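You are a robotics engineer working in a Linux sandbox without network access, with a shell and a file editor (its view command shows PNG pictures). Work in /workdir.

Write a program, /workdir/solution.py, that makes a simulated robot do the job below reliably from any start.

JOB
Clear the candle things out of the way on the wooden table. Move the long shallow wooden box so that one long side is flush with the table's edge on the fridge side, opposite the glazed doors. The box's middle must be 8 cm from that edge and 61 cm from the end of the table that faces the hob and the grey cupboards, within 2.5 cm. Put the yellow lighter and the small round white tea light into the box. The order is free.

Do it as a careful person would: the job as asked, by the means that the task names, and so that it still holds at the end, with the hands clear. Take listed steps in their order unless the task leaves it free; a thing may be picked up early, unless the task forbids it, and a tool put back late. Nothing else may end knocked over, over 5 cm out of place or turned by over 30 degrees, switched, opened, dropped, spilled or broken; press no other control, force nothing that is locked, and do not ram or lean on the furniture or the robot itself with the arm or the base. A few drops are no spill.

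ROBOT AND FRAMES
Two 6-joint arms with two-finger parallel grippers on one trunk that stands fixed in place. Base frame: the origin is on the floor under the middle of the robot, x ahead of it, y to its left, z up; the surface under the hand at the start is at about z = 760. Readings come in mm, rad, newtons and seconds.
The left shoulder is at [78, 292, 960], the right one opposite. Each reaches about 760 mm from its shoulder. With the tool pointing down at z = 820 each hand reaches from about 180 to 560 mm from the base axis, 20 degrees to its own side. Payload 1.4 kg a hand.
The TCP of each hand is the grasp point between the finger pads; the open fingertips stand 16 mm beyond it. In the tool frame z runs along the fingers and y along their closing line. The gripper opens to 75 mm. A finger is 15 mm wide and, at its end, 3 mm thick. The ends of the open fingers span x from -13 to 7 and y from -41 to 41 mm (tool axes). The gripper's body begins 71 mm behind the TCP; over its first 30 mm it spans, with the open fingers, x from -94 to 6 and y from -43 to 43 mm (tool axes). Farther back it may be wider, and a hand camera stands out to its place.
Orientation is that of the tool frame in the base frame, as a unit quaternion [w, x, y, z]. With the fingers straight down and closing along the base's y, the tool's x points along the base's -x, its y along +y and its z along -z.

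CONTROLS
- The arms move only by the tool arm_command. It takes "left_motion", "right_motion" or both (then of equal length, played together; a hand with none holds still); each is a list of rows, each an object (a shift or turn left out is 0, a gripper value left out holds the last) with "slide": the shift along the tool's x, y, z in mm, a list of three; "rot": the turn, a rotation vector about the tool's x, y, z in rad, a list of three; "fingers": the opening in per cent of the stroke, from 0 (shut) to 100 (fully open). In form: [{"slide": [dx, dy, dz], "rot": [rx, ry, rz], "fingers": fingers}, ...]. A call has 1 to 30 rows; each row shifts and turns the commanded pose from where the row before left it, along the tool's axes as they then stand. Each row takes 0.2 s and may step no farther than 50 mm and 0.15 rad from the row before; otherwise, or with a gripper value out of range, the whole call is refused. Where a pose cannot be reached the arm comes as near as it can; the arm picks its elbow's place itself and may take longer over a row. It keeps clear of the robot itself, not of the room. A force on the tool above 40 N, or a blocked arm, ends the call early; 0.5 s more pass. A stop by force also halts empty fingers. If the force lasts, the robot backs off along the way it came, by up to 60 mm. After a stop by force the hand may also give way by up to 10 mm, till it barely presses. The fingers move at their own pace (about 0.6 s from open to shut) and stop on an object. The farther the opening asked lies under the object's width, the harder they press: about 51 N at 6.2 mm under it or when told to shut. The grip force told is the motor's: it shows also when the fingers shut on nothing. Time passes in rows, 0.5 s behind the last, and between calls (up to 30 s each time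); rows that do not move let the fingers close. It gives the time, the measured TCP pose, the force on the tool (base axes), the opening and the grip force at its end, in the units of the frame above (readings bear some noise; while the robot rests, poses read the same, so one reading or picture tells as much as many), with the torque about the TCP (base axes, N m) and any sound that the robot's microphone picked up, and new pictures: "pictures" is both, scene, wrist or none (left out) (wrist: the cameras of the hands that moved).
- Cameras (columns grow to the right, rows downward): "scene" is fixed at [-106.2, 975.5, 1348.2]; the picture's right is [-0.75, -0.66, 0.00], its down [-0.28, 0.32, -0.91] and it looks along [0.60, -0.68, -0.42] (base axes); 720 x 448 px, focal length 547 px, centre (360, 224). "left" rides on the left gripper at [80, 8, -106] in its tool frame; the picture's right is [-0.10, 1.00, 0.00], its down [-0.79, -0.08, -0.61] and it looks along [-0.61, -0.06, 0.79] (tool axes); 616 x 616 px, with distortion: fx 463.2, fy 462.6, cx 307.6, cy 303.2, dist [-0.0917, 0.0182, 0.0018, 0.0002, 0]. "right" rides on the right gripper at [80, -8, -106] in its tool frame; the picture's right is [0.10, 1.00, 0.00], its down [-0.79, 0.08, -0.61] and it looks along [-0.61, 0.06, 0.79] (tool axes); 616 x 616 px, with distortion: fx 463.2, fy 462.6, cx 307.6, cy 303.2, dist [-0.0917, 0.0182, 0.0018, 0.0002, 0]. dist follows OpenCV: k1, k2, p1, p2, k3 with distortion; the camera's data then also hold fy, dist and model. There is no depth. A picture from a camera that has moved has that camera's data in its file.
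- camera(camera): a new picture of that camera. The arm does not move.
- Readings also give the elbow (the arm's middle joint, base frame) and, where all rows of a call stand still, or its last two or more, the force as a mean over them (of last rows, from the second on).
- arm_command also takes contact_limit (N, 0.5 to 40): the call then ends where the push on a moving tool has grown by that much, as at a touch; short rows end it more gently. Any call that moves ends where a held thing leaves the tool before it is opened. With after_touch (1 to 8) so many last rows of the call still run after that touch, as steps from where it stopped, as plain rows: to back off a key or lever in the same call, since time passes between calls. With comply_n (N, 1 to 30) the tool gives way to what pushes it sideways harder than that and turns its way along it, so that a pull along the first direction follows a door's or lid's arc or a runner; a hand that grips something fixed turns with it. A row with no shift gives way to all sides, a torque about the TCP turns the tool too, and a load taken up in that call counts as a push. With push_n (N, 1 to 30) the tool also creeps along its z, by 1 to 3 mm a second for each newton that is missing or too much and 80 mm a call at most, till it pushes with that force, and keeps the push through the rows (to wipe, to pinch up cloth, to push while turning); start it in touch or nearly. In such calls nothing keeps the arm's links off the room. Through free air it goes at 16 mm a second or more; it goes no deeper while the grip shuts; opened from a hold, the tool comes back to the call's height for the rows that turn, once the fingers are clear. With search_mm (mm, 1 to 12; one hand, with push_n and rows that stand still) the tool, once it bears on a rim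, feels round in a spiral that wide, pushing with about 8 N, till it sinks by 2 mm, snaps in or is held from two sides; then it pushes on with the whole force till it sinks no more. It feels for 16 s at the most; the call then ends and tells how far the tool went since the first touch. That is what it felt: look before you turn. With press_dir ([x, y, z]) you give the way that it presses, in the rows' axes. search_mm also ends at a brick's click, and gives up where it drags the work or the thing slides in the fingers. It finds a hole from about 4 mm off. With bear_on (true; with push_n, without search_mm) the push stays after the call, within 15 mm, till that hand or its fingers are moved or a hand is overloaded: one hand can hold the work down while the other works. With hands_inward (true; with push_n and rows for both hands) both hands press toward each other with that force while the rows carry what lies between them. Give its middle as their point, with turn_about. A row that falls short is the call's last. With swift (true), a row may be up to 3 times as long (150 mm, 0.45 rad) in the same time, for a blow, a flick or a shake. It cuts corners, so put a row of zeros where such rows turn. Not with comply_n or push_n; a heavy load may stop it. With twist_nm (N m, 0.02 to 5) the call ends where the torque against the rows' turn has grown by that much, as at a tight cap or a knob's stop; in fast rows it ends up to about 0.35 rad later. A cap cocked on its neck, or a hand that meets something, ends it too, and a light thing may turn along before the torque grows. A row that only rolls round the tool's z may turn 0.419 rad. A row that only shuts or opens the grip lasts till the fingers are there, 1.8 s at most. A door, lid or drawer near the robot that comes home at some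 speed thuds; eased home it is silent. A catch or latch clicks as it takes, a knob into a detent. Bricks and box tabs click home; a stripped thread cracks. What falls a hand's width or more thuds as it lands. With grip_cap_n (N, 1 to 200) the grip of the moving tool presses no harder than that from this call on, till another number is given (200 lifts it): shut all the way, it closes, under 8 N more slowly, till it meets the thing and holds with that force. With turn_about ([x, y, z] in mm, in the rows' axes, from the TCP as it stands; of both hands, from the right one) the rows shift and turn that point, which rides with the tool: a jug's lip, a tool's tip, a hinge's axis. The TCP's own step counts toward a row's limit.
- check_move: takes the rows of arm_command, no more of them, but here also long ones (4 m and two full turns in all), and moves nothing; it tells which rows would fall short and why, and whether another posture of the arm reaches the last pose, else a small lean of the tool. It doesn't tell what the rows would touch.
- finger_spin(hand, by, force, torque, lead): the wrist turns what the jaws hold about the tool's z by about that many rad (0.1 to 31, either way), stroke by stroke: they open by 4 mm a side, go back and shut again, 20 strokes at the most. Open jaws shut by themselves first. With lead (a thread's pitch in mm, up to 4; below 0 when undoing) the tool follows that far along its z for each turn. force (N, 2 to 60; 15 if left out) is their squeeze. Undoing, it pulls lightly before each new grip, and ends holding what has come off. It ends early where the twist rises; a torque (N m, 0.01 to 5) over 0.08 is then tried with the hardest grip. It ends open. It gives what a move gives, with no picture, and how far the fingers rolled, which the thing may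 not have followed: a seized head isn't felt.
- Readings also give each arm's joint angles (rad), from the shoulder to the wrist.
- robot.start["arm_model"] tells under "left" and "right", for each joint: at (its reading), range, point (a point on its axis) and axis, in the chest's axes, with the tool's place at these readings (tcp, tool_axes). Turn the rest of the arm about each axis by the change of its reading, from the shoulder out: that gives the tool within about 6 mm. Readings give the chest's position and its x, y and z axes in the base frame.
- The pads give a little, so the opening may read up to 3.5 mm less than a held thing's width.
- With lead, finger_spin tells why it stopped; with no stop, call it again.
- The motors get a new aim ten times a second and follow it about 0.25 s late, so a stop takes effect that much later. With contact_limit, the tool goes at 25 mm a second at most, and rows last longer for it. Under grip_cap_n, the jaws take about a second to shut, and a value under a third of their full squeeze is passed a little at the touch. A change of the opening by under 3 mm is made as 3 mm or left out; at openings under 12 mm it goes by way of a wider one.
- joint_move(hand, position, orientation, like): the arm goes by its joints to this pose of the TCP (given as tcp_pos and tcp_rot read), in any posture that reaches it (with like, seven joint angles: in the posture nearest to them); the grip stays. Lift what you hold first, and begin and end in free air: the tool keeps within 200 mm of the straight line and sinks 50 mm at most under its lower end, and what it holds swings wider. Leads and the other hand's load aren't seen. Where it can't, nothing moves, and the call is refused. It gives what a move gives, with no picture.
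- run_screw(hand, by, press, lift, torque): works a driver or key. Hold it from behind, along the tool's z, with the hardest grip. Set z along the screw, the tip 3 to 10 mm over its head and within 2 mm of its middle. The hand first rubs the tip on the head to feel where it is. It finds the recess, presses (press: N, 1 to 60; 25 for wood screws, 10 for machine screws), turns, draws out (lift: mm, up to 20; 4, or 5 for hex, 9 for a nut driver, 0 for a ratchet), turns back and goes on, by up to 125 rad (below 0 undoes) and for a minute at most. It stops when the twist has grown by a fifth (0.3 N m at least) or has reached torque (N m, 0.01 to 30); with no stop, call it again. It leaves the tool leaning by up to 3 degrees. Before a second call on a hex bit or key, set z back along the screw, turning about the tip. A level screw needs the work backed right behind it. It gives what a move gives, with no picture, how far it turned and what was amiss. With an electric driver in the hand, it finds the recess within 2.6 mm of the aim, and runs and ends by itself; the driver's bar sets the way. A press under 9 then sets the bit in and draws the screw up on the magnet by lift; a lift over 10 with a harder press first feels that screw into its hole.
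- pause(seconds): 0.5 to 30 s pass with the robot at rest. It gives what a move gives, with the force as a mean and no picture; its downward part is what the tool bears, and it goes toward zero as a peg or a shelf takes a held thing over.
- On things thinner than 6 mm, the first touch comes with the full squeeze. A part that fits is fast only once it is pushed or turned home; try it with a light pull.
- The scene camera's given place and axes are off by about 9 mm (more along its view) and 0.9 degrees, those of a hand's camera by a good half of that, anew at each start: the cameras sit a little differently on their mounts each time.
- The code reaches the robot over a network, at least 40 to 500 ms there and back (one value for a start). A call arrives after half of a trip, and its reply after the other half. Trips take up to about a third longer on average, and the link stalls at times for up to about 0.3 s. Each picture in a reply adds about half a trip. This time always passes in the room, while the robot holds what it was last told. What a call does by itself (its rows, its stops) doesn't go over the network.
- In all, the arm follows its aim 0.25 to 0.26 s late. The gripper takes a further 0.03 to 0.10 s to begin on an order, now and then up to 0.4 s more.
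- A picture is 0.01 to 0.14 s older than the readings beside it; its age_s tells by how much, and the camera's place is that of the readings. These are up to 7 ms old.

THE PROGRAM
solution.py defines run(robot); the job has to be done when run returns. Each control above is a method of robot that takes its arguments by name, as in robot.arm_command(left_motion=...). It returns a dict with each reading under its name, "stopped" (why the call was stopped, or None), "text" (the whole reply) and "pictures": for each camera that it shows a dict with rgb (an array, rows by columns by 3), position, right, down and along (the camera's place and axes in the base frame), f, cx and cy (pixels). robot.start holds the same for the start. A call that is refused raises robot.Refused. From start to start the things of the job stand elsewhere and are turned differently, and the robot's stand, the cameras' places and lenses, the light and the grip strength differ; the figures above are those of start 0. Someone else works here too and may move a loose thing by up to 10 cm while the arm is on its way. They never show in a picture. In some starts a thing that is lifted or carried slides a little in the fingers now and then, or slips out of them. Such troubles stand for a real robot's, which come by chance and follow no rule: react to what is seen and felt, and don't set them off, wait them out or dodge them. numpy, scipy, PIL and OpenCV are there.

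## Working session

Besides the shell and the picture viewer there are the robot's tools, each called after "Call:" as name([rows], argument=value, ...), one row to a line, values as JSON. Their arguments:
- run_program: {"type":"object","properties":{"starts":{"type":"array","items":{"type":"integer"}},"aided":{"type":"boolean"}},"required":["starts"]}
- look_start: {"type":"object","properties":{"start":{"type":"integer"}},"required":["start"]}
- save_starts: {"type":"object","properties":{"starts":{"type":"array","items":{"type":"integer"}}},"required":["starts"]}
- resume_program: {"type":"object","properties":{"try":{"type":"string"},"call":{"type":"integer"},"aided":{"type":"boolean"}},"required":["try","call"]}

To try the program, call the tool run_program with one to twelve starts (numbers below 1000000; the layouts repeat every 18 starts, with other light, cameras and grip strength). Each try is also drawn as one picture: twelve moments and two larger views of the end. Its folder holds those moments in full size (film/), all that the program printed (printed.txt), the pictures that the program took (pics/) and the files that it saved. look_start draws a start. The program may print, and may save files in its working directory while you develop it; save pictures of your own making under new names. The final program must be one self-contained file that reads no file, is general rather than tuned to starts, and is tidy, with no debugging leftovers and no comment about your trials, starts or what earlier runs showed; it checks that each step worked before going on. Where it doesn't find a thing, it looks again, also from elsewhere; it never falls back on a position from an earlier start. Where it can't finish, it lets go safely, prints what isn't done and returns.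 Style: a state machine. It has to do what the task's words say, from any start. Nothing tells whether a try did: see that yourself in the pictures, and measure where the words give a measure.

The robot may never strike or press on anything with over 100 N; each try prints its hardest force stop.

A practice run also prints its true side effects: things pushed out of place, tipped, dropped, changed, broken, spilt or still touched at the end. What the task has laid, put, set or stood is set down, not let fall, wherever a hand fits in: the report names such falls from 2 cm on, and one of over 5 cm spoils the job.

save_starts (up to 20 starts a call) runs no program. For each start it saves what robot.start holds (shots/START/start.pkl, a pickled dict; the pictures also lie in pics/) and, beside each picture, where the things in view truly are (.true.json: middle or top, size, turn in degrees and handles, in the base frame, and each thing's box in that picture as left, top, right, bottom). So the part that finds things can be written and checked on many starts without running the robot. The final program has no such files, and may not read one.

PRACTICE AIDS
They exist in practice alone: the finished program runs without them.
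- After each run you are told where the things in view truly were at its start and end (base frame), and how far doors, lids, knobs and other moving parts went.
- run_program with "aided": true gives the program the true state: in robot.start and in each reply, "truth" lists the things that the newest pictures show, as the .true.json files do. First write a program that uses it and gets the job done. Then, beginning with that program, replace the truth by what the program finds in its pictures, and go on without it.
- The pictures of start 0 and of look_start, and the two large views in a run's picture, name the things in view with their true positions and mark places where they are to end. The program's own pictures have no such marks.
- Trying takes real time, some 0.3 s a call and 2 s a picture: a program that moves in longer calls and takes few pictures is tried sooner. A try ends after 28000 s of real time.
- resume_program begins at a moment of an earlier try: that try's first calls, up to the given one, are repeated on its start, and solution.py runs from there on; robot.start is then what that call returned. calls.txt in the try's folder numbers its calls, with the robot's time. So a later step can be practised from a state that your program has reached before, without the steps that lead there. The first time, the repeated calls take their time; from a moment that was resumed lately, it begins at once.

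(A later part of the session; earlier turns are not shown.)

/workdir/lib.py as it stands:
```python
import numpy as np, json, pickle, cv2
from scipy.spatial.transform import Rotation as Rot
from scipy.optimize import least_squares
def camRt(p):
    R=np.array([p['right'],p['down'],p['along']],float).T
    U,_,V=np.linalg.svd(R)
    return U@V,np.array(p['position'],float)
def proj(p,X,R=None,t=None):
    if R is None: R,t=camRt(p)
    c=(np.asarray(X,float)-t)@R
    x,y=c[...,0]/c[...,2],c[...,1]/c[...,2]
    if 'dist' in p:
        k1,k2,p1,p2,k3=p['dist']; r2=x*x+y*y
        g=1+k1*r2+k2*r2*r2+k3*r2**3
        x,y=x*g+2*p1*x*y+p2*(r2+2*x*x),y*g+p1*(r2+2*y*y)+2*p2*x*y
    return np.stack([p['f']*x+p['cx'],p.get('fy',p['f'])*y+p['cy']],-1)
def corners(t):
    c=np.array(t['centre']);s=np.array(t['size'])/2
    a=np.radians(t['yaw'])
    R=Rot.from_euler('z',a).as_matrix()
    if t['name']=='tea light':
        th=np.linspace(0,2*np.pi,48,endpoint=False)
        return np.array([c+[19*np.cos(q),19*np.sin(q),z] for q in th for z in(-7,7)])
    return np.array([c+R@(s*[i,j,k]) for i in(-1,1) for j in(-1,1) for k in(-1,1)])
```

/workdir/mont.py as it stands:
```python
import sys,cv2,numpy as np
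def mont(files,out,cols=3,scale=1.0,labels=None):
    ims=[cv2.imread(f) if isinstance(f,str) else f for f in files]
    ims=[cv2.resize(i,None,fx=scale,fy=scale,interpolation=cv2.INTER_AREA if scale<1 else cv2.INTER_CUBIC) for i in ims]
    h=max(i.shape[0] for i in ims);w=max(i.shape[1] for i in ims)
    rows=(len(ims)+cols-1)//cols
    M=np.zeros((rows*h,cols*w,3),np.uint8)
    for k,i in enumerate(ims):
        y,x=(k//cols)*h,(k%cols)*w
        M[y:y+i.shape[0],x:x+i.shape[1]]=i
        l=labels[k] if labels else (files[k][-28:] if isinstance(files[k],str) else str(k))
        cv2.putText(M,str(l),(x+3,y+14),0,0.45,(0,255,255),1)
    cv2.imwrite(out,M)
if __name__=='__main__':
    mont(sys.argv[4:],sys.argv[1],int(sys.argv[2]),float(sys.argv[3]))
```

View /workdir/pics/m1.png

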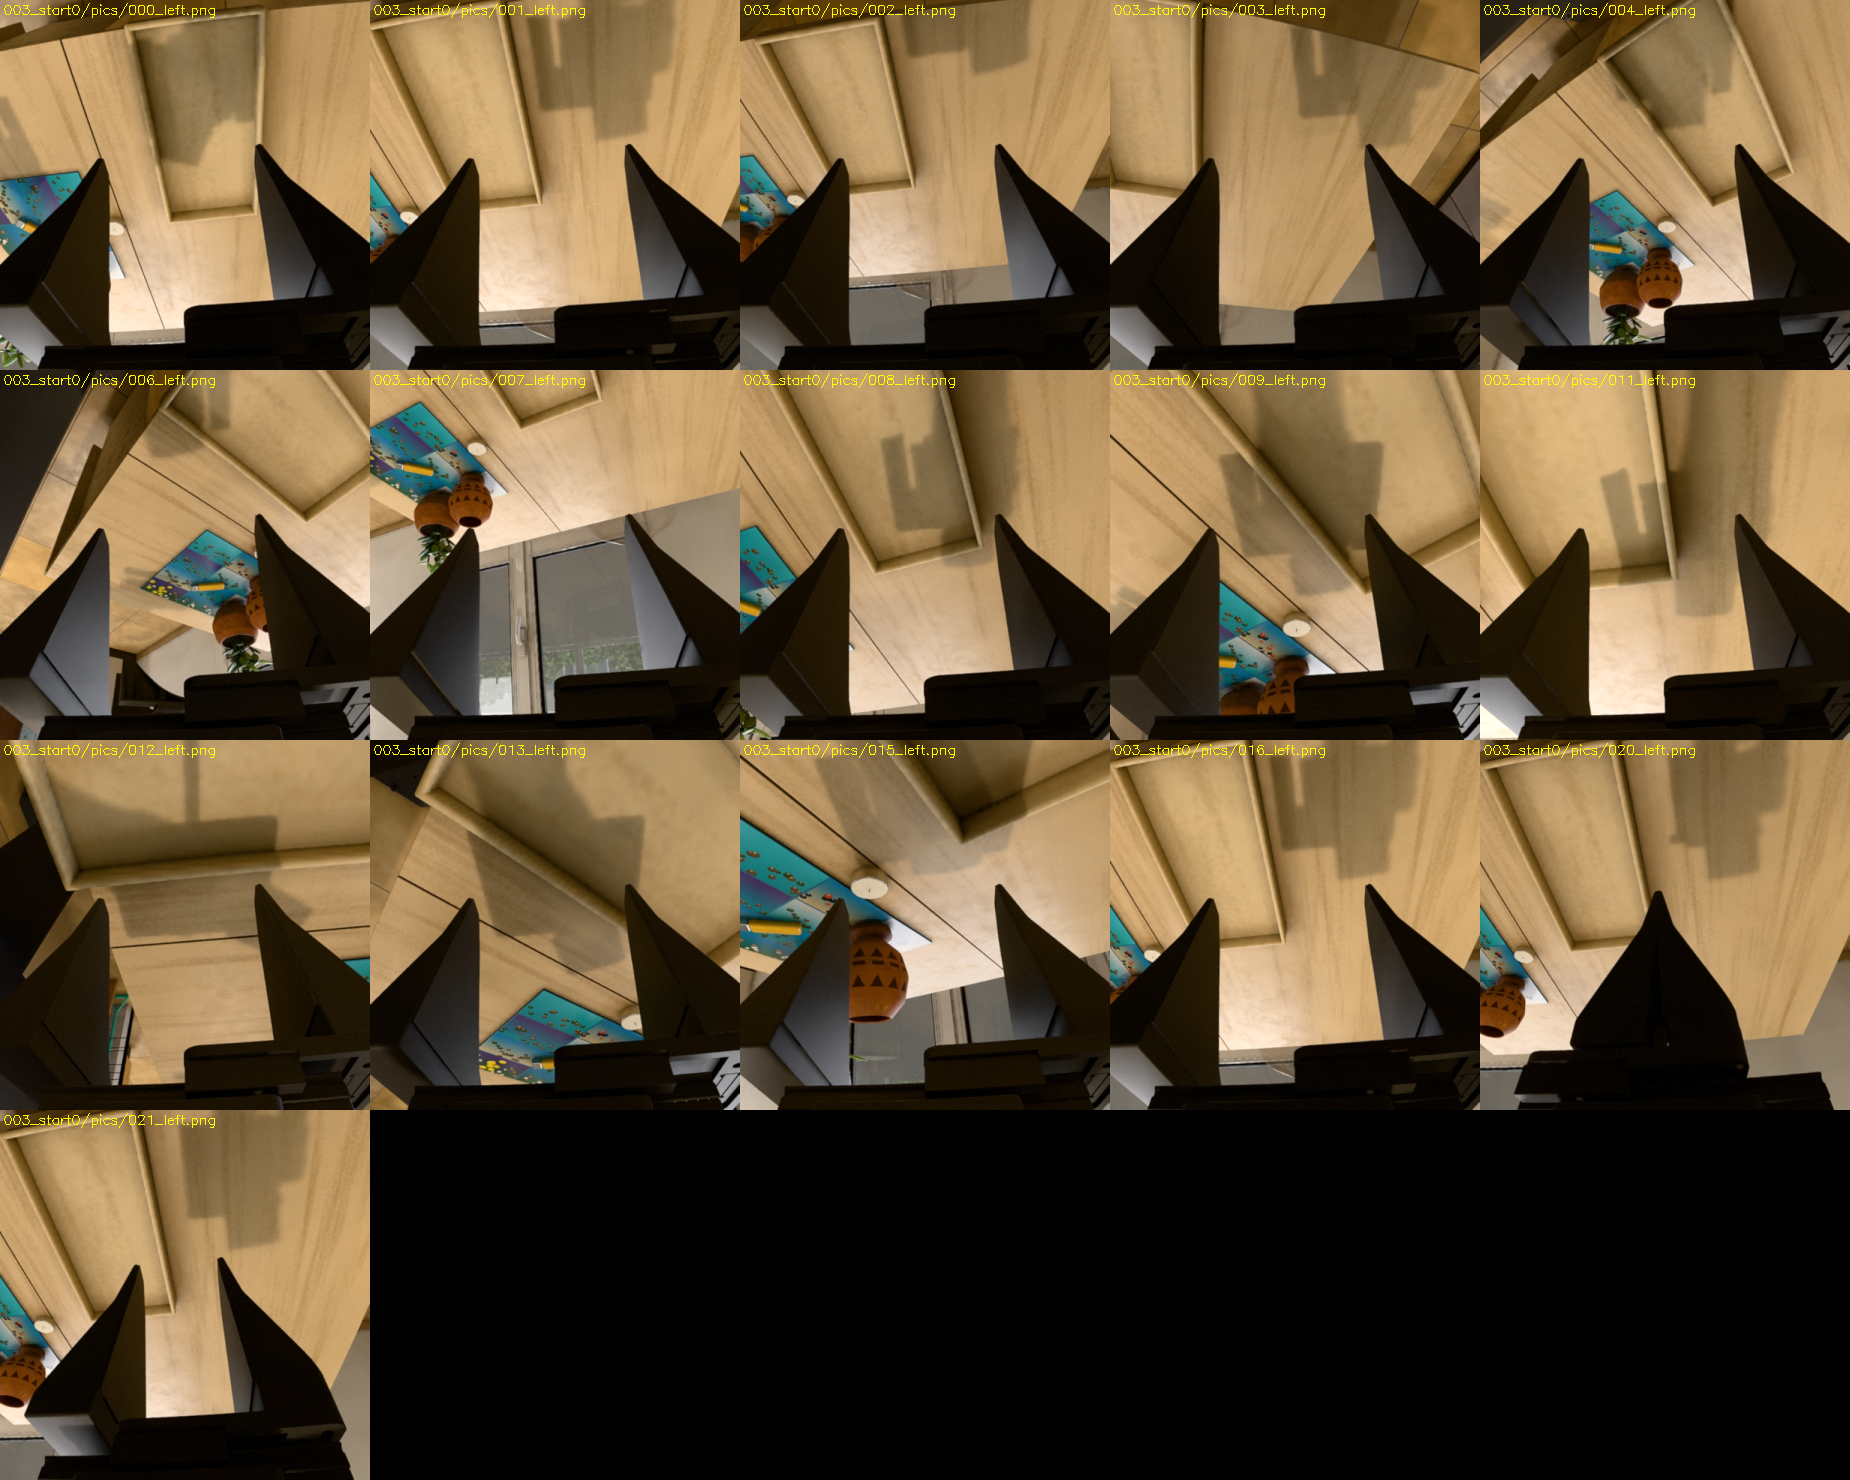

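View /workdir/pics/m2.png

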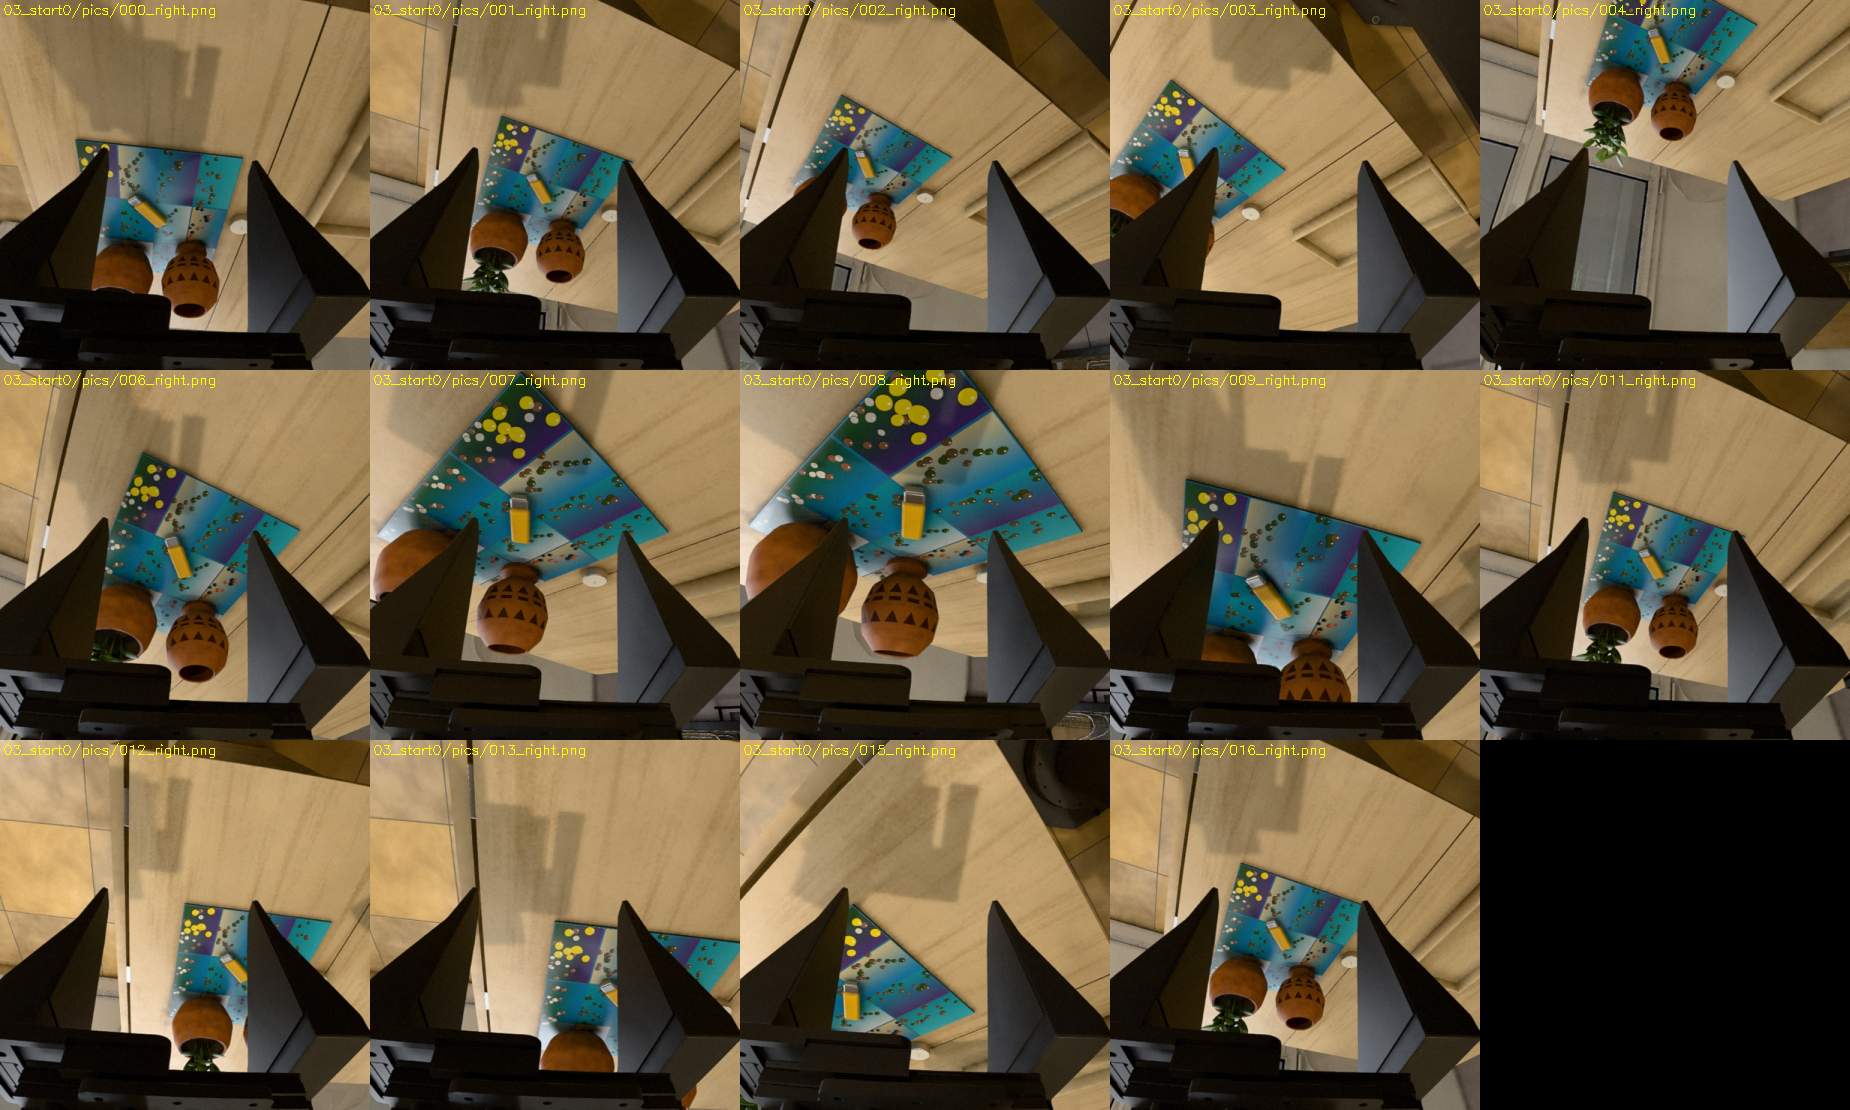

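```bash
cd /workdir; python3 mont.py pics/m1.png 3 1.0 runs/003_start0/pics/{000,004,012,013,020,015}_left.png
```

```text
(no output)
```

View /workdir/pics/m1.png

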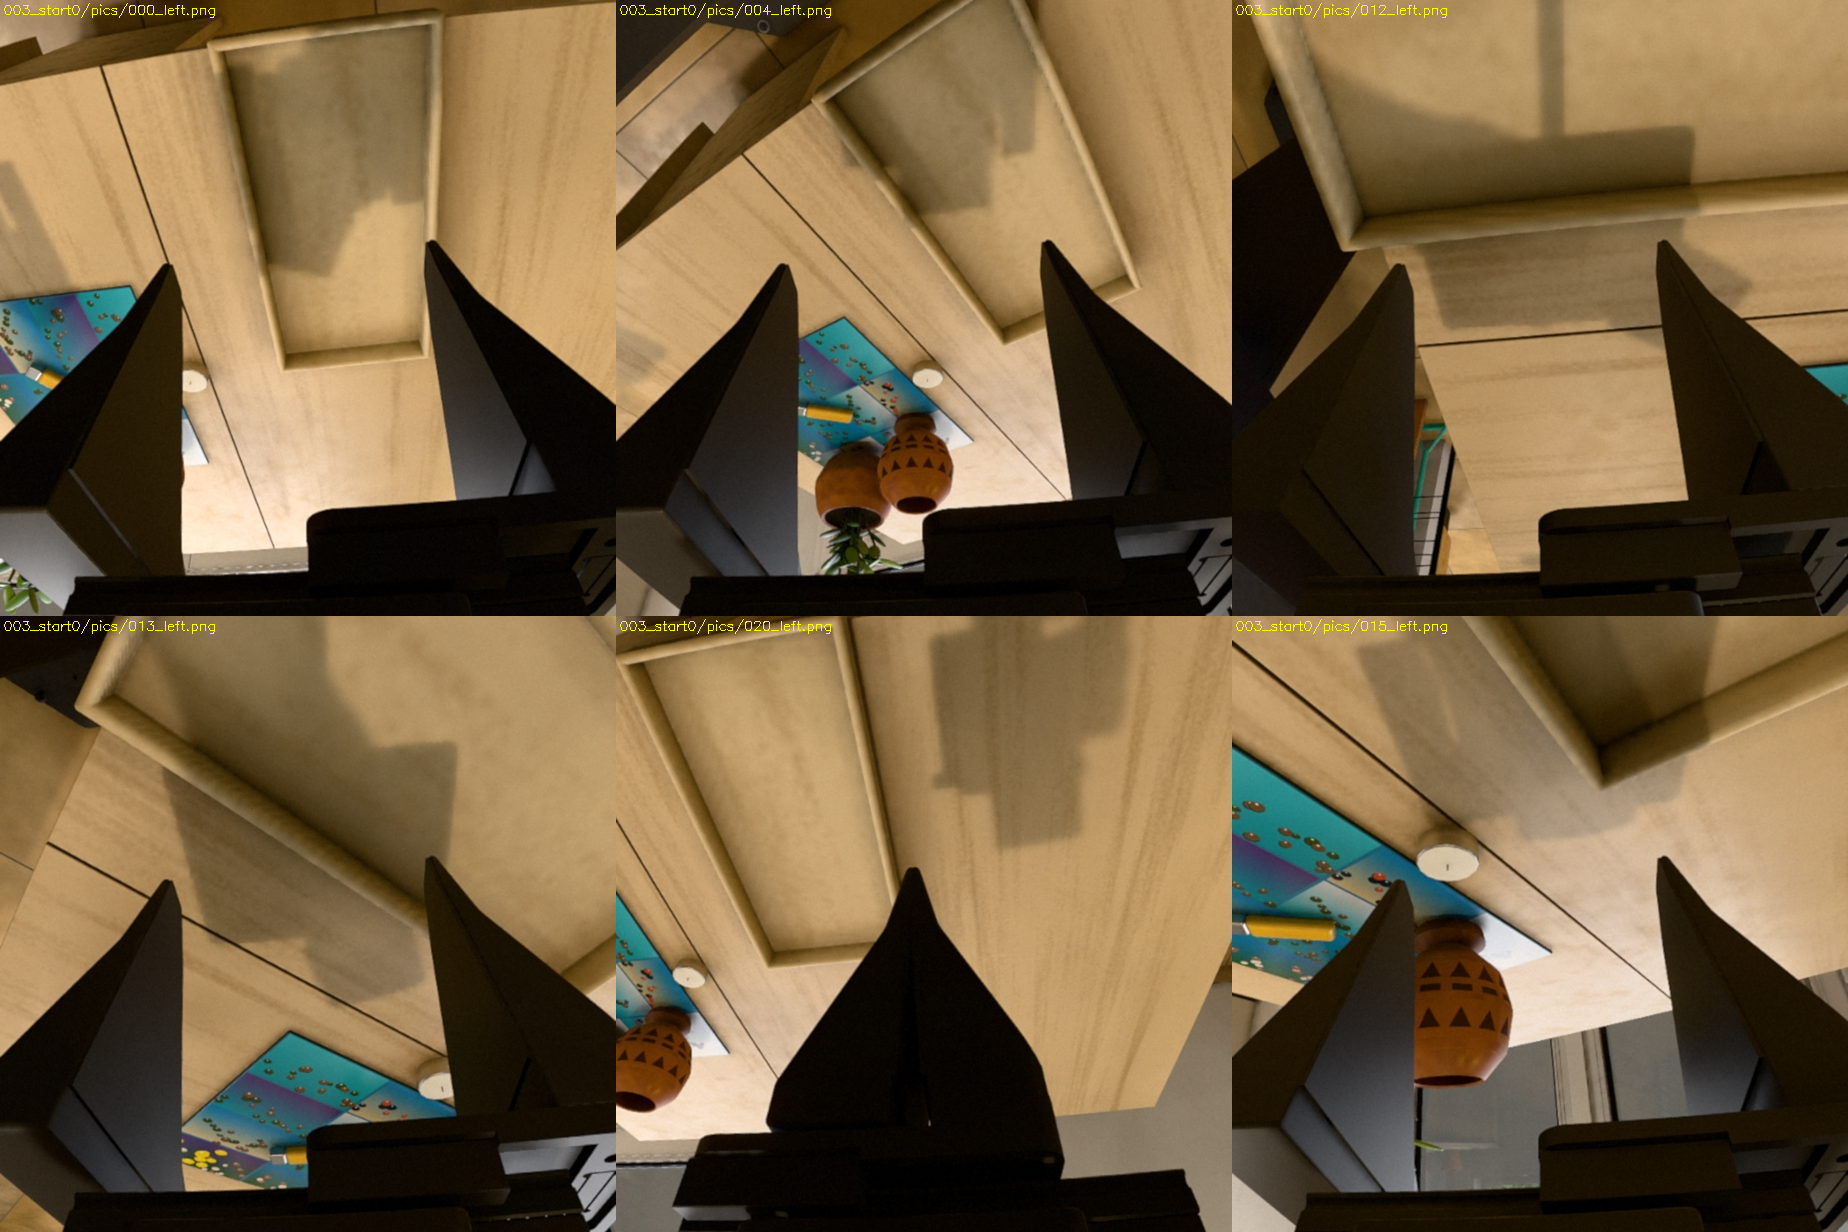

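```bash
cd /workdir; cat > chroma.py <<'E'
import cv2,numpy as np,sys
from mont import mont
ims=[]
for f in sys.argv[2:]:
    im=cv2.imread(f).astype(np.float32)
    im=cv2.GaussianBlur(im,(0,0),1.2)
    L=np.log(im+4)
    b,g,r=L[...,0],L[...,1],L[...,2]
    ok=im[...,2]>70
    def n(a,s): 
        a=a-np.median(a[ok]); return cv2.cvtColor(np.clip(128+a*s,0,255).astype(np.uint8),cv2.COLOR_GRAY2BGR)
    ims+= [cv2.imread(f),n(r-g,1500),n(g-b,700),n((r-g)-0.4*(g-b),2000)]
mont(ims,sys.argv[1],4,0.7)
E
python3 chroma.py pics/m1.png runs/003_start0/pics/{004,020}_left.png shots/{7,16}/pics/000_left.png
```

```text
(no output)
```

View /workdir/pics/m1.png

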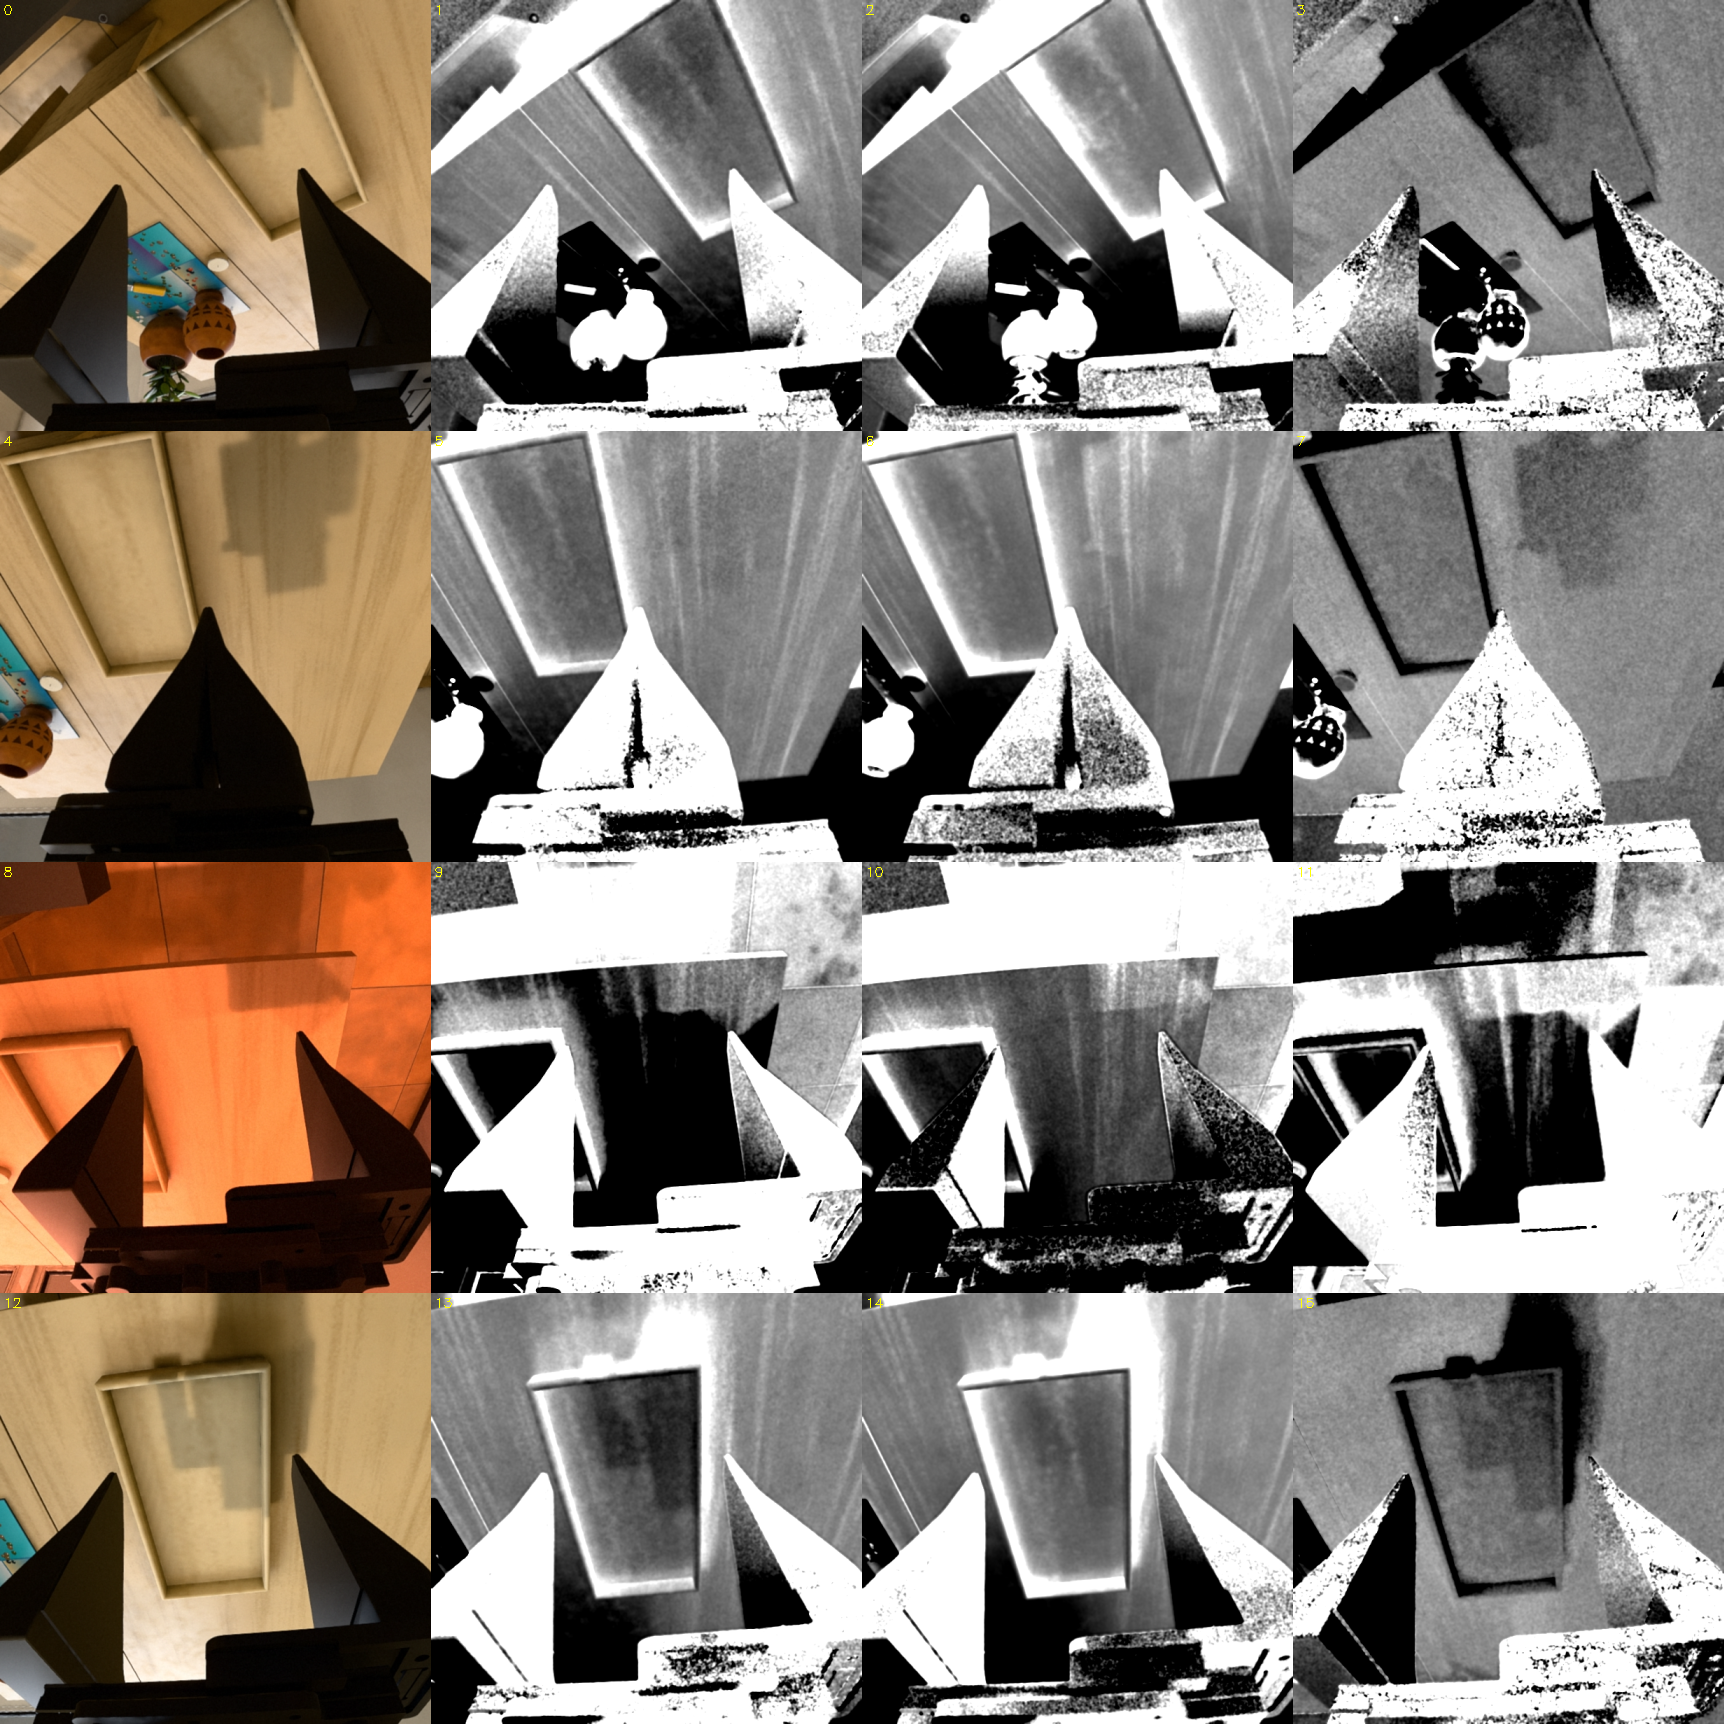

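```bash
cd /workdir; cat >> lib.py <<'E'
def rectify(p,z=760,x0=150,x1=1150,y0=-450,y1=750,res=2.,R=None,t=None,grid=True):
    xs=np.arange(x1,x0,-res); ys=np.arange(y1,y0,-res)
    X=np.stack(list(np.meshgrid(xs,ys,indexing='ij'))+[np.full((len(xs),len(ys)),float(z))],-1)
    if R is None: R,t=camRt(p)
    uv=proj(p,X,R,t).astype(np.float32)
    c=(X-t)@R; bad=(c[...,2]<1)|(np.hypot(c[...,0],c[...,1])>1.2*c[...,2]); uv[bad]=-10
    im=cv2.remap(np.ascontiguousarray(p['rgb'][...,::-1]),uv[...,0],uv[...,1],cv2.INTER_LINEAR)
    if grid:
        for x in range(int(np.ceil(x0/100))*100,int(x1),100):
            r=int((x1-x)/res); im[r,::4]=(0,255,0); cv2.putText(im,str(x),(0,r),0,.35,(0,255,0))
        for y in range(int(np.ceil(y0/100))*100,int(y1),100):
            c=int((y1-y)/res); im[::4,c]=(0,255,0); cv2.putText(im,str(y),(c,10),0,.35,(0,255,0))
    return im
def load(run): return pickle.load(open(f'runs/{run}/log.pkl','rb'))
def start(s): return pickle.load(open(f'shots/{s}/start.pkl','rb'))
E
python3 -c "
from lib import *; from mont import mont
ims=[rectify(start(s)['pictures']['scene']) for s in (0,1,2,7,9,13)]
mont(ims,'pics/m1.png',3,1.0)
"
```

```text
(no output)
```

View /workdir/pics/m1.png

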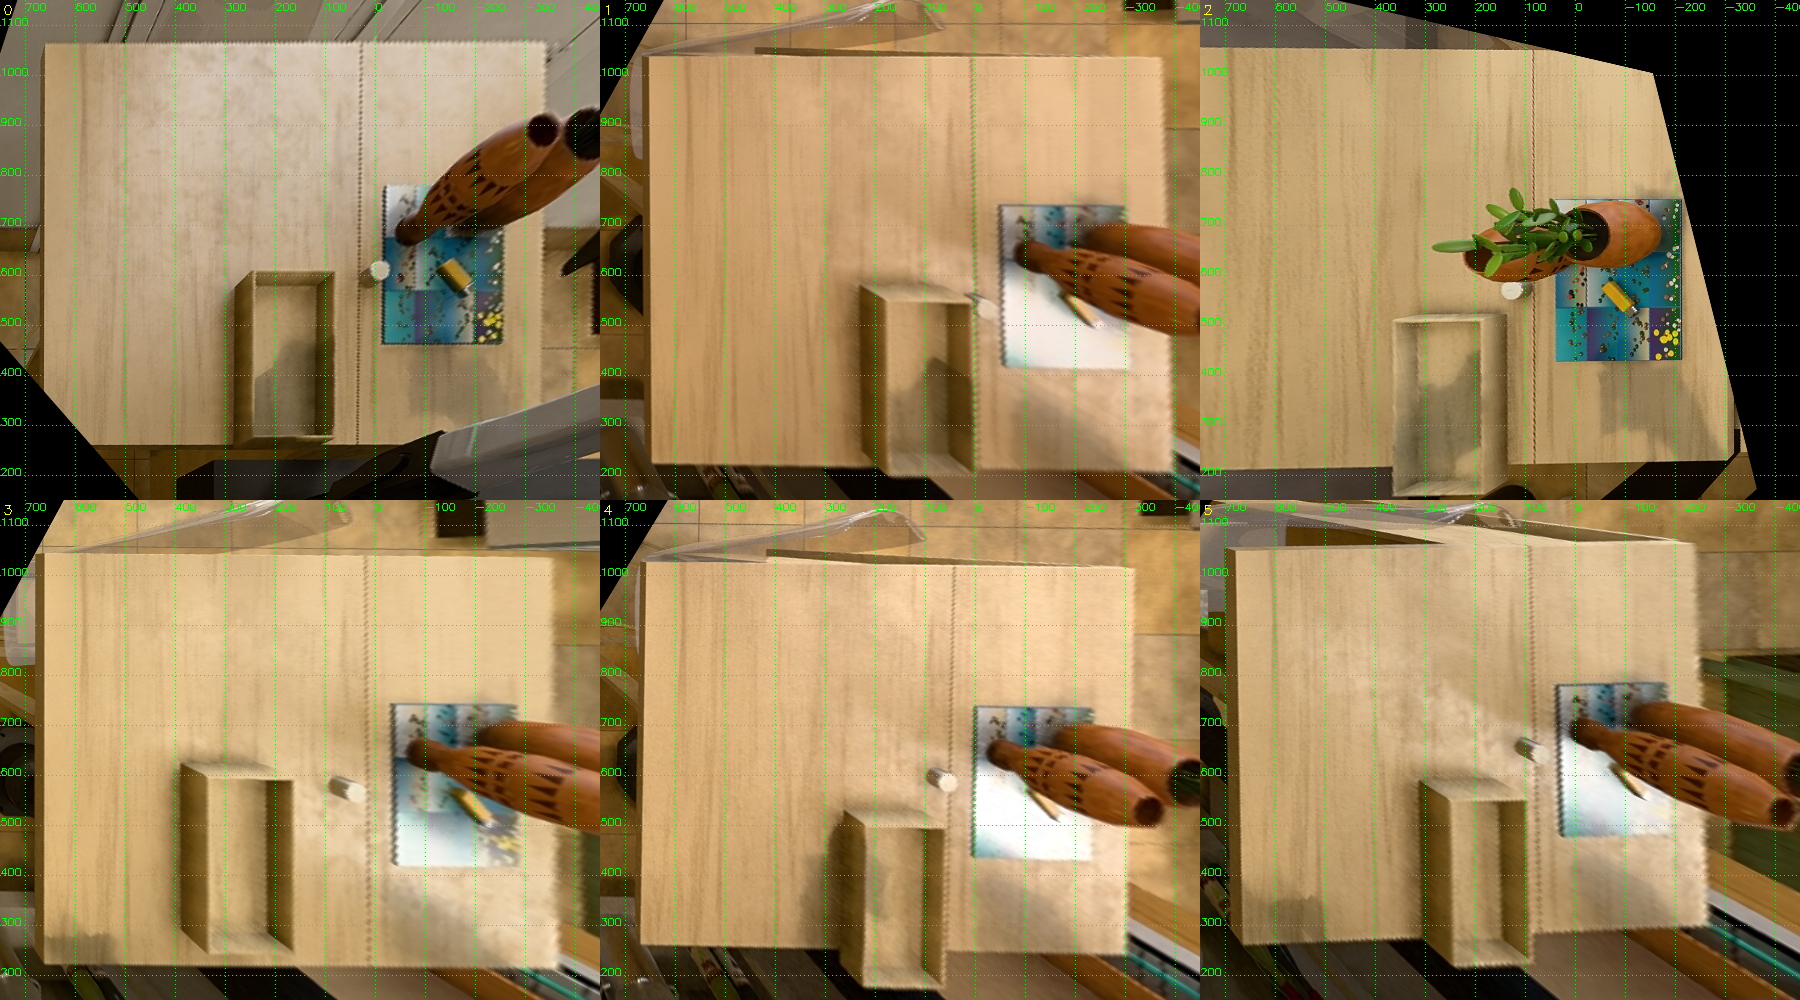

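```bash
cd /workdir; cat > gt.py <<'E'
# offline ground truth for camera poses from known lines
from lib import *
from scipy.ndimage import map_coordinates
def world(ty,far=1045,seam=-290,rend=-640):
    e=ty+330; m=ty-453
    L={'near':([255,ty+rend+20,760],[255,e-5,760],[1,0,0],'edge'),
       'end':([260,e,760],[far-5,e,760],[0,-1,0],'edge'),
       'far':([far,ty+rend+20,760],[far,e-5,760],[-1,0,0],'edge'),
       'seam':([260,ty+seam,760],[far-5,ty+seam,760],[0,1,0],'ridge'),
       'mat0':([445,m-112,760],[445,m+112,760],[-1,0,0],'mat'),
       'mat1':([755,m-112,764],[755,m+112,764],[1,0,0],'mat'),
       'mat2':([450,m+117.5,762],[750,m+117.5,762],[0,1,0],'mat'),
       'mat3':([450,m-117.5,762],[750,m-117.5,762],[0,-1,0],'mat')}
    return L
def feats(p):
    im=cv2.GaussianBlur(p['rgb'].astype(np.float32),(0,0),1.0)
    L=np.log(im+6); I=L[...,1]; S=L[...,0]-L[...,2]
    ref=np.percentile(im[...,1],75)
    dark=(im[...,1]<0.36*ref).astype(np.uint8); dark[:200]=0
    dark=cv2.morphologyEx(dark,cv2.MORPH_OPEN,np.ones((5,5),np.uint8))
    bad=cv2.dilate(dark,np.ones((13,13),np.uint8))>0
    return I,S,bad
def samples(p,L,R,t,step=8):
    out=[]
    for k,(a,b,n,kind) in L.items():
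        a,b,n=map(np.array,(a,b,n)); a=a.astype(float);b=b.astype(float)
        if k in('mat2','mat3'):
            a[2]=b[2]=760 if (t-a)@n>0 else 764
        X=a+(b-a)*np.linspace(0,1,int(np.linalg.norm(b-a)/step))[:,None]
        c=(X-t)@R; X=X[(c[:,2]>20)&(np.hypot(c[:,0],c[:,1])<1.15*c[:,2])]
        if not len(X): continue
        uv=proj(p,X,R,t); d=proj(p,X+(b-a)*1e-3,R,t)-uv; d/=np.linalg.norm(d,axis=1)[:,None]
        nn=np.c_[-d[:,1],d[:,0]]; nn*=np.sign(((proj(p,X+n,R,t)-uv)*nn).sum(1))[:,None]
        out.append((k,kind,X,uv,nn))
    return out
def resp(F,kind,uv,nn,offs):
    I,S,bad=F
    def at(A,o): 
        P=uv[:,None]+nn[:,None]*(offs+o)[None,:,None]
        return map_coordinates(A,[P[...,1],P[...,0]],order=1,mode='nearest')
    if kind=='edge': r=at(I,1.2)-at(I,-1.2)+np.abs(at(S,1.2)-at(S,-1.2))*.5
    elif kind=='ridge': r=np.minimum(at(I,3),at(I,-3))-at(I,0)
    else: r=(at(S,1.2)-at(S,-1.2))*.5+(at(I,1.2)-at(I,-1.2))*.7
    P=uv[:,None]+nn[:,None]*offs[None,:,None]
    ok=(P>3).all(-1)&(P[...,0]<I.shape[1]-4)&(P[...,1]<I.shape[0]-4)&(map_coordinates(bad.astype(np.uint8),[P[...,1],P[...,0]],order=0,mode='nearest')==0)
    return np.where(ok,r,0)
def fit(p,L,R0=None,t0=None,rng=7):
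    Rr,tr=camRt(p)
    R,t=(Rr,tr) if R0 is None else (R0,t0)
    F=feats(p)
    if rng:
        sm=samples(p,L,R,t); offs=np.arange(-90,91.)
        tabs=[]
        for k,kind,X,uv,nn in sm:
            r=np.clip(resp(F,kind,uv,nn,offs),0,.2)
            r=cv2.dilate(r.astype(np.float32),np.ones((1,11),np.uint8))
            J=np.stack([((proj(p,X,Rot.from_rotvec(e*1e-3).as_matrix()@R,t)-uv)*nn).sum(1)/1e-3 for e in np.eye(3)],1)
            tabs.append((r,J))
        r=np.vstack([a for a,b in tabs]); J=np.vstack([b for a,b in tabs])
        g=np.radians(np.arange(-rng,rng+.01,.5)); G=np.stack(np.meshgrid(g,g,g),-1).reshape(-1,3)
        idx=np.clip(np.round(G@J.T+90),0,180).astype(int)
        sc=r[np.arange(len(r))[None],idx].sum(1)*np.exp(-(G**2).sum(1)*10)
        R=Rot.from_rotvec(G[sc.argmax()]).as_matrix()@R
    for w in (12,8,5,3,3):
        obs=[];offs=np.arange(-w,w+.01,.25)
        for k,kind,X,uv,nn in samples(p,L,R,t,4):
            r=resp(F,kind,uv,nn,offs); j=r.argmax(1); ok=(r.max(1)>.06)&(j>0)&(j<len(offs)-1)
            if ok.sum()>5: obs.append((k,X[ok],(uv+nn*offs[j][:,None])[ok],nn[ok]))
        if not obs: return None
        X,U,N=[np.vstack([o[i] for o in obs]) for i in(1,2,3)]
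        def f(x):
            return np.r_[((proj(p,X,Rot.from_rotvec(x[:3]).as_matrix()@R,t+x[3:])-U)*N).sum(1),(t+x[3:]-tr)/15]
        s=least_squares(f,np.zeros(6),loss='cauchy',f_scale=w/6,x_scale=[.01]*3+[3]*3)
        R=Rot.from_rotvec(s.x[:3]).as_matrix()@R; t=t+s.x[3:]
    res={o[0]:(len(o[1]),np.round(np.median(((proj(p,o[1],R,t)-o[2])*o[3]).sum(1)),1)) for o in obs}
    return R,t,obs,res
def draw(p,L,R,t):
    im=np.ascontiguousarray(p['rgb'][...,::-1])
    for k,kind,X,uv,nn in samples(p,L,R,t,12):
        for u in uv: cv2.circle(im,tuple(np.round(u).astype(int)),1,(0,0,255),-1)
    return im
if __name__=='__main__':
    from mont import mont
    np.set_printoptions(precision=1,suppress=True,linewidth=200)
    log=load('003_start0'); L=world(330); ims=[]
    for h in('left','right'):
      for i,d in enumerate(log):
        p=d.get('pictures',{}).get(h)
        if p is None: continue
        o=fit(p,L)
        if o is None: continue
        R,t,obs,res=o; Rr,tr=camRt(p)
        print(h,i,np.degrees(Rot.from_matrix(R@Rr.T).as_rotvec()),t-tr,' '.join(f'{k}:{a},{b}' for k,(a,b) in res.items()))
        ims.append(draw(p,L,R,t))
    mont(ims,'pics/m1.png',6,.5)
E
time python3 gt.py
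```

```text
left 0 [ 1.5 -0.1 -1.3] [12.6  5.6 -6.7] near:92,-0.0 far:53,0.0 seam:178,-0.0 mat2:28,-1.3
left 1 [ 0.8 -0.1 -0.9] [  0.6  -0.3 -12. ] near:13,-0.1 end:22,0.2 far:56,-0.0 seam:54,-0.0 mat2:31,-0.0
left 2 [ 1.   0.2 -1. ] [11.9 -1.  -9.8] near:85,-0.0 end:53,0.2 far:133,-0.0 seam:91,0.0 mat2:41,-0.5
left 3 [ 0.3  0.6 -1.5] [10.2 -0.7 -5.2] near:100,0.0 end:130,0.0 far:54,-0.0
left 4 [-1.3  0.3 -1.7] [ 21.1  12.8 -30.7] near:71,0.0 seam:179,0.0 mat0:13,0.2 mat2:72,-0.7 mat3:10,-0.4
left 5 [-1.1 -0.  -1.7] [ 25.4  11.7 -33.8] near:67,0.1 seam:64,0.3 mat0:56,0.3 mat2:31,-0.5 mat3:50,0.0
left 6 [ 1.9  0.2 -1. ] [3.7 7.  2.8] far:213,-0.0 seam:156,-0.0 mat0:30,0.0 mat2:75,0.0 mat3:32,0.1
left 7 [ 0.9 -0.4 -1.2] [  2.1   0.7 -10.6] far:49,0.0 seam:137,0.0 mat0:6,-0.0 mat2:27,-0.0
left 8 [-1.4 -1.9  0. ] [  2.3   2.8 -30.8] far:9,-0.1 seam:112,-0.0 mat2:67,-0.1
left 9 [-0.5  2.2 -3.5] [ 0.2 -1.8 19.1] far:23,0.0 mat2:7,-0.1
left 10 [ 1.8  0.1 -1.6] [17.  -3.2 -2.4] near:59,0.0 seam:52,0.0 mat2:6,0.0
left 11 [ 0.2  0.4 -2.3] [ 16.4   2.6 -12.8] near:12,0.1 seam:67,0.0 mat0:41,-0.0 mat2:37,-0.0 mat3:18,0.2
left 12 [ 2.4 -1.1 -0.2] [-23.7  -1.7  -7.1] far:75,-0.0 seam:133,0.0 mat2:66,-0.0
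left 13 [ 0.7  0.5 -1.4] [17.4  3.3 -7.4] near:34,-0.0 end:17,-0.0 far:56,-0.0 seam:63,0.0 mat2:33,0.0
left 17 [ 0.8  0.4 -1.4] [16.7  1.7 -8. ] near:36,-0.0 end:97,-0.0 far:63,-0.0 seam:108,0.0 mat2:69,-0.2
left 18 [ 1.1  0.6 -1.5] [ 6.4 -0.4 -7. ] near:15,-0.0 end:74,-0.0 far:17,0.3 seam:68,0.0 mat2:57,-0.2
right 0 [-1.1 -1.8  0.9] [-5.7  3.5 -0.4] far:25,-0.0 seam:141,-0.0 mat0:51,-0.0 mat2:58,-0.2 mat3:11,-0.0
right 1 [-2.2 -1.5  0.7] [3.8 6.5 3.7] near:53,0.0 end:6,1.0 far:85,0.0 seam:106,-0.0 mat2:39,0.0 mat3:52,0.2
right 2 [-1.8 -1.8  0.2] [3.9 3.4 2.7] near:99,0.0 end:20,1.0 far:165,0.0 seam:119,0.0 mat2:55,0.3 mat3:74,0.1
right 3 [ 1.7 -2.2  0.3] [  3.  -18.1 -12. ] near:130,-0.1 end:62,0.0 seam:111,0.0 mat0:20,1.5 mat2:57,1.5 mat3:57,0.1
right 4 [-2.2 -1.7 -0.6] [-10.7  10.6   0.7] end:76,0.2 far:174,-0.0 seam:115,0.2 mat0:20,0.0 mat1:18,-0.3 mat2:66,0.0 mat3:56,0.4
right 5 [-2.8 -2.   0.4] [-10.4  11.4   3. ] end:34,0.0 far:16,-0.5 seam:61,0.0 mat0:54,-0.0 mat2:33,0.0 mat3:30,-0.0
right 6 [-2.4 -1.2  0.2] [-5.6  4.7  3.6] end:28,1.8 far:98,-0.0 seam:60,-0.2 mat0:55,0.0 mat2:44,0.1 mat3:75,-0.0
right 7 [-2.4 -1.1 -0. ] [-5.   4.8  3.7] end:18,1.5 far:105,-0.0 seam:46,-0.2 mat0:50,0.0 mat2:43,0.0 mat3:67,-0.0
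right 8 [-1.8 -1.6  0.7] [-5.   5.3 -0.4] seam:32,-0.0 mat0:49,0.0 mat2:25,0.2 mat3:17,0.1
right 9 [-2.2 -1.5  0.5] [3.9 6.1 3.4] near:57,-0.0 end:15,-0.0 far:70,-0.0 seam:103,-0.0 mat2:36,0.2 mat3:73,-0.0
right 10 [1.2 0.5 1.2] [ 15.2 -15.1  -9.5] near:61,-0.0 far:30,0.2 seam:38,0.0 mat0:27,0.6 mat2:21,1.7 mat3:70,0.0
right 11 [-1.9 -1.6  1. ] [-5.9  3.7 -2.2] far:8,-0.0 seam:7,-0.6 mat0:43,-0.0 mat2:18,0.0 mat3:64,0.0
right 12 [-2.1 -1.4  0.6] [ 3.4 17.2 -7.7] near:61,0.0 seam:36,0.4 mat0:53,-0.0 mat2:26,-0.3
right 13 [-2.2 -1.5  0.6] [4.1 6.1 3.4] near:59,-0.0 end:18,0.2 far:68,0.0 seam:103,-0.0 mat2:39,0.2 mat3:52,0.0
real	0m5.857s
user	0m8.381s
sys	0m0.925s
```

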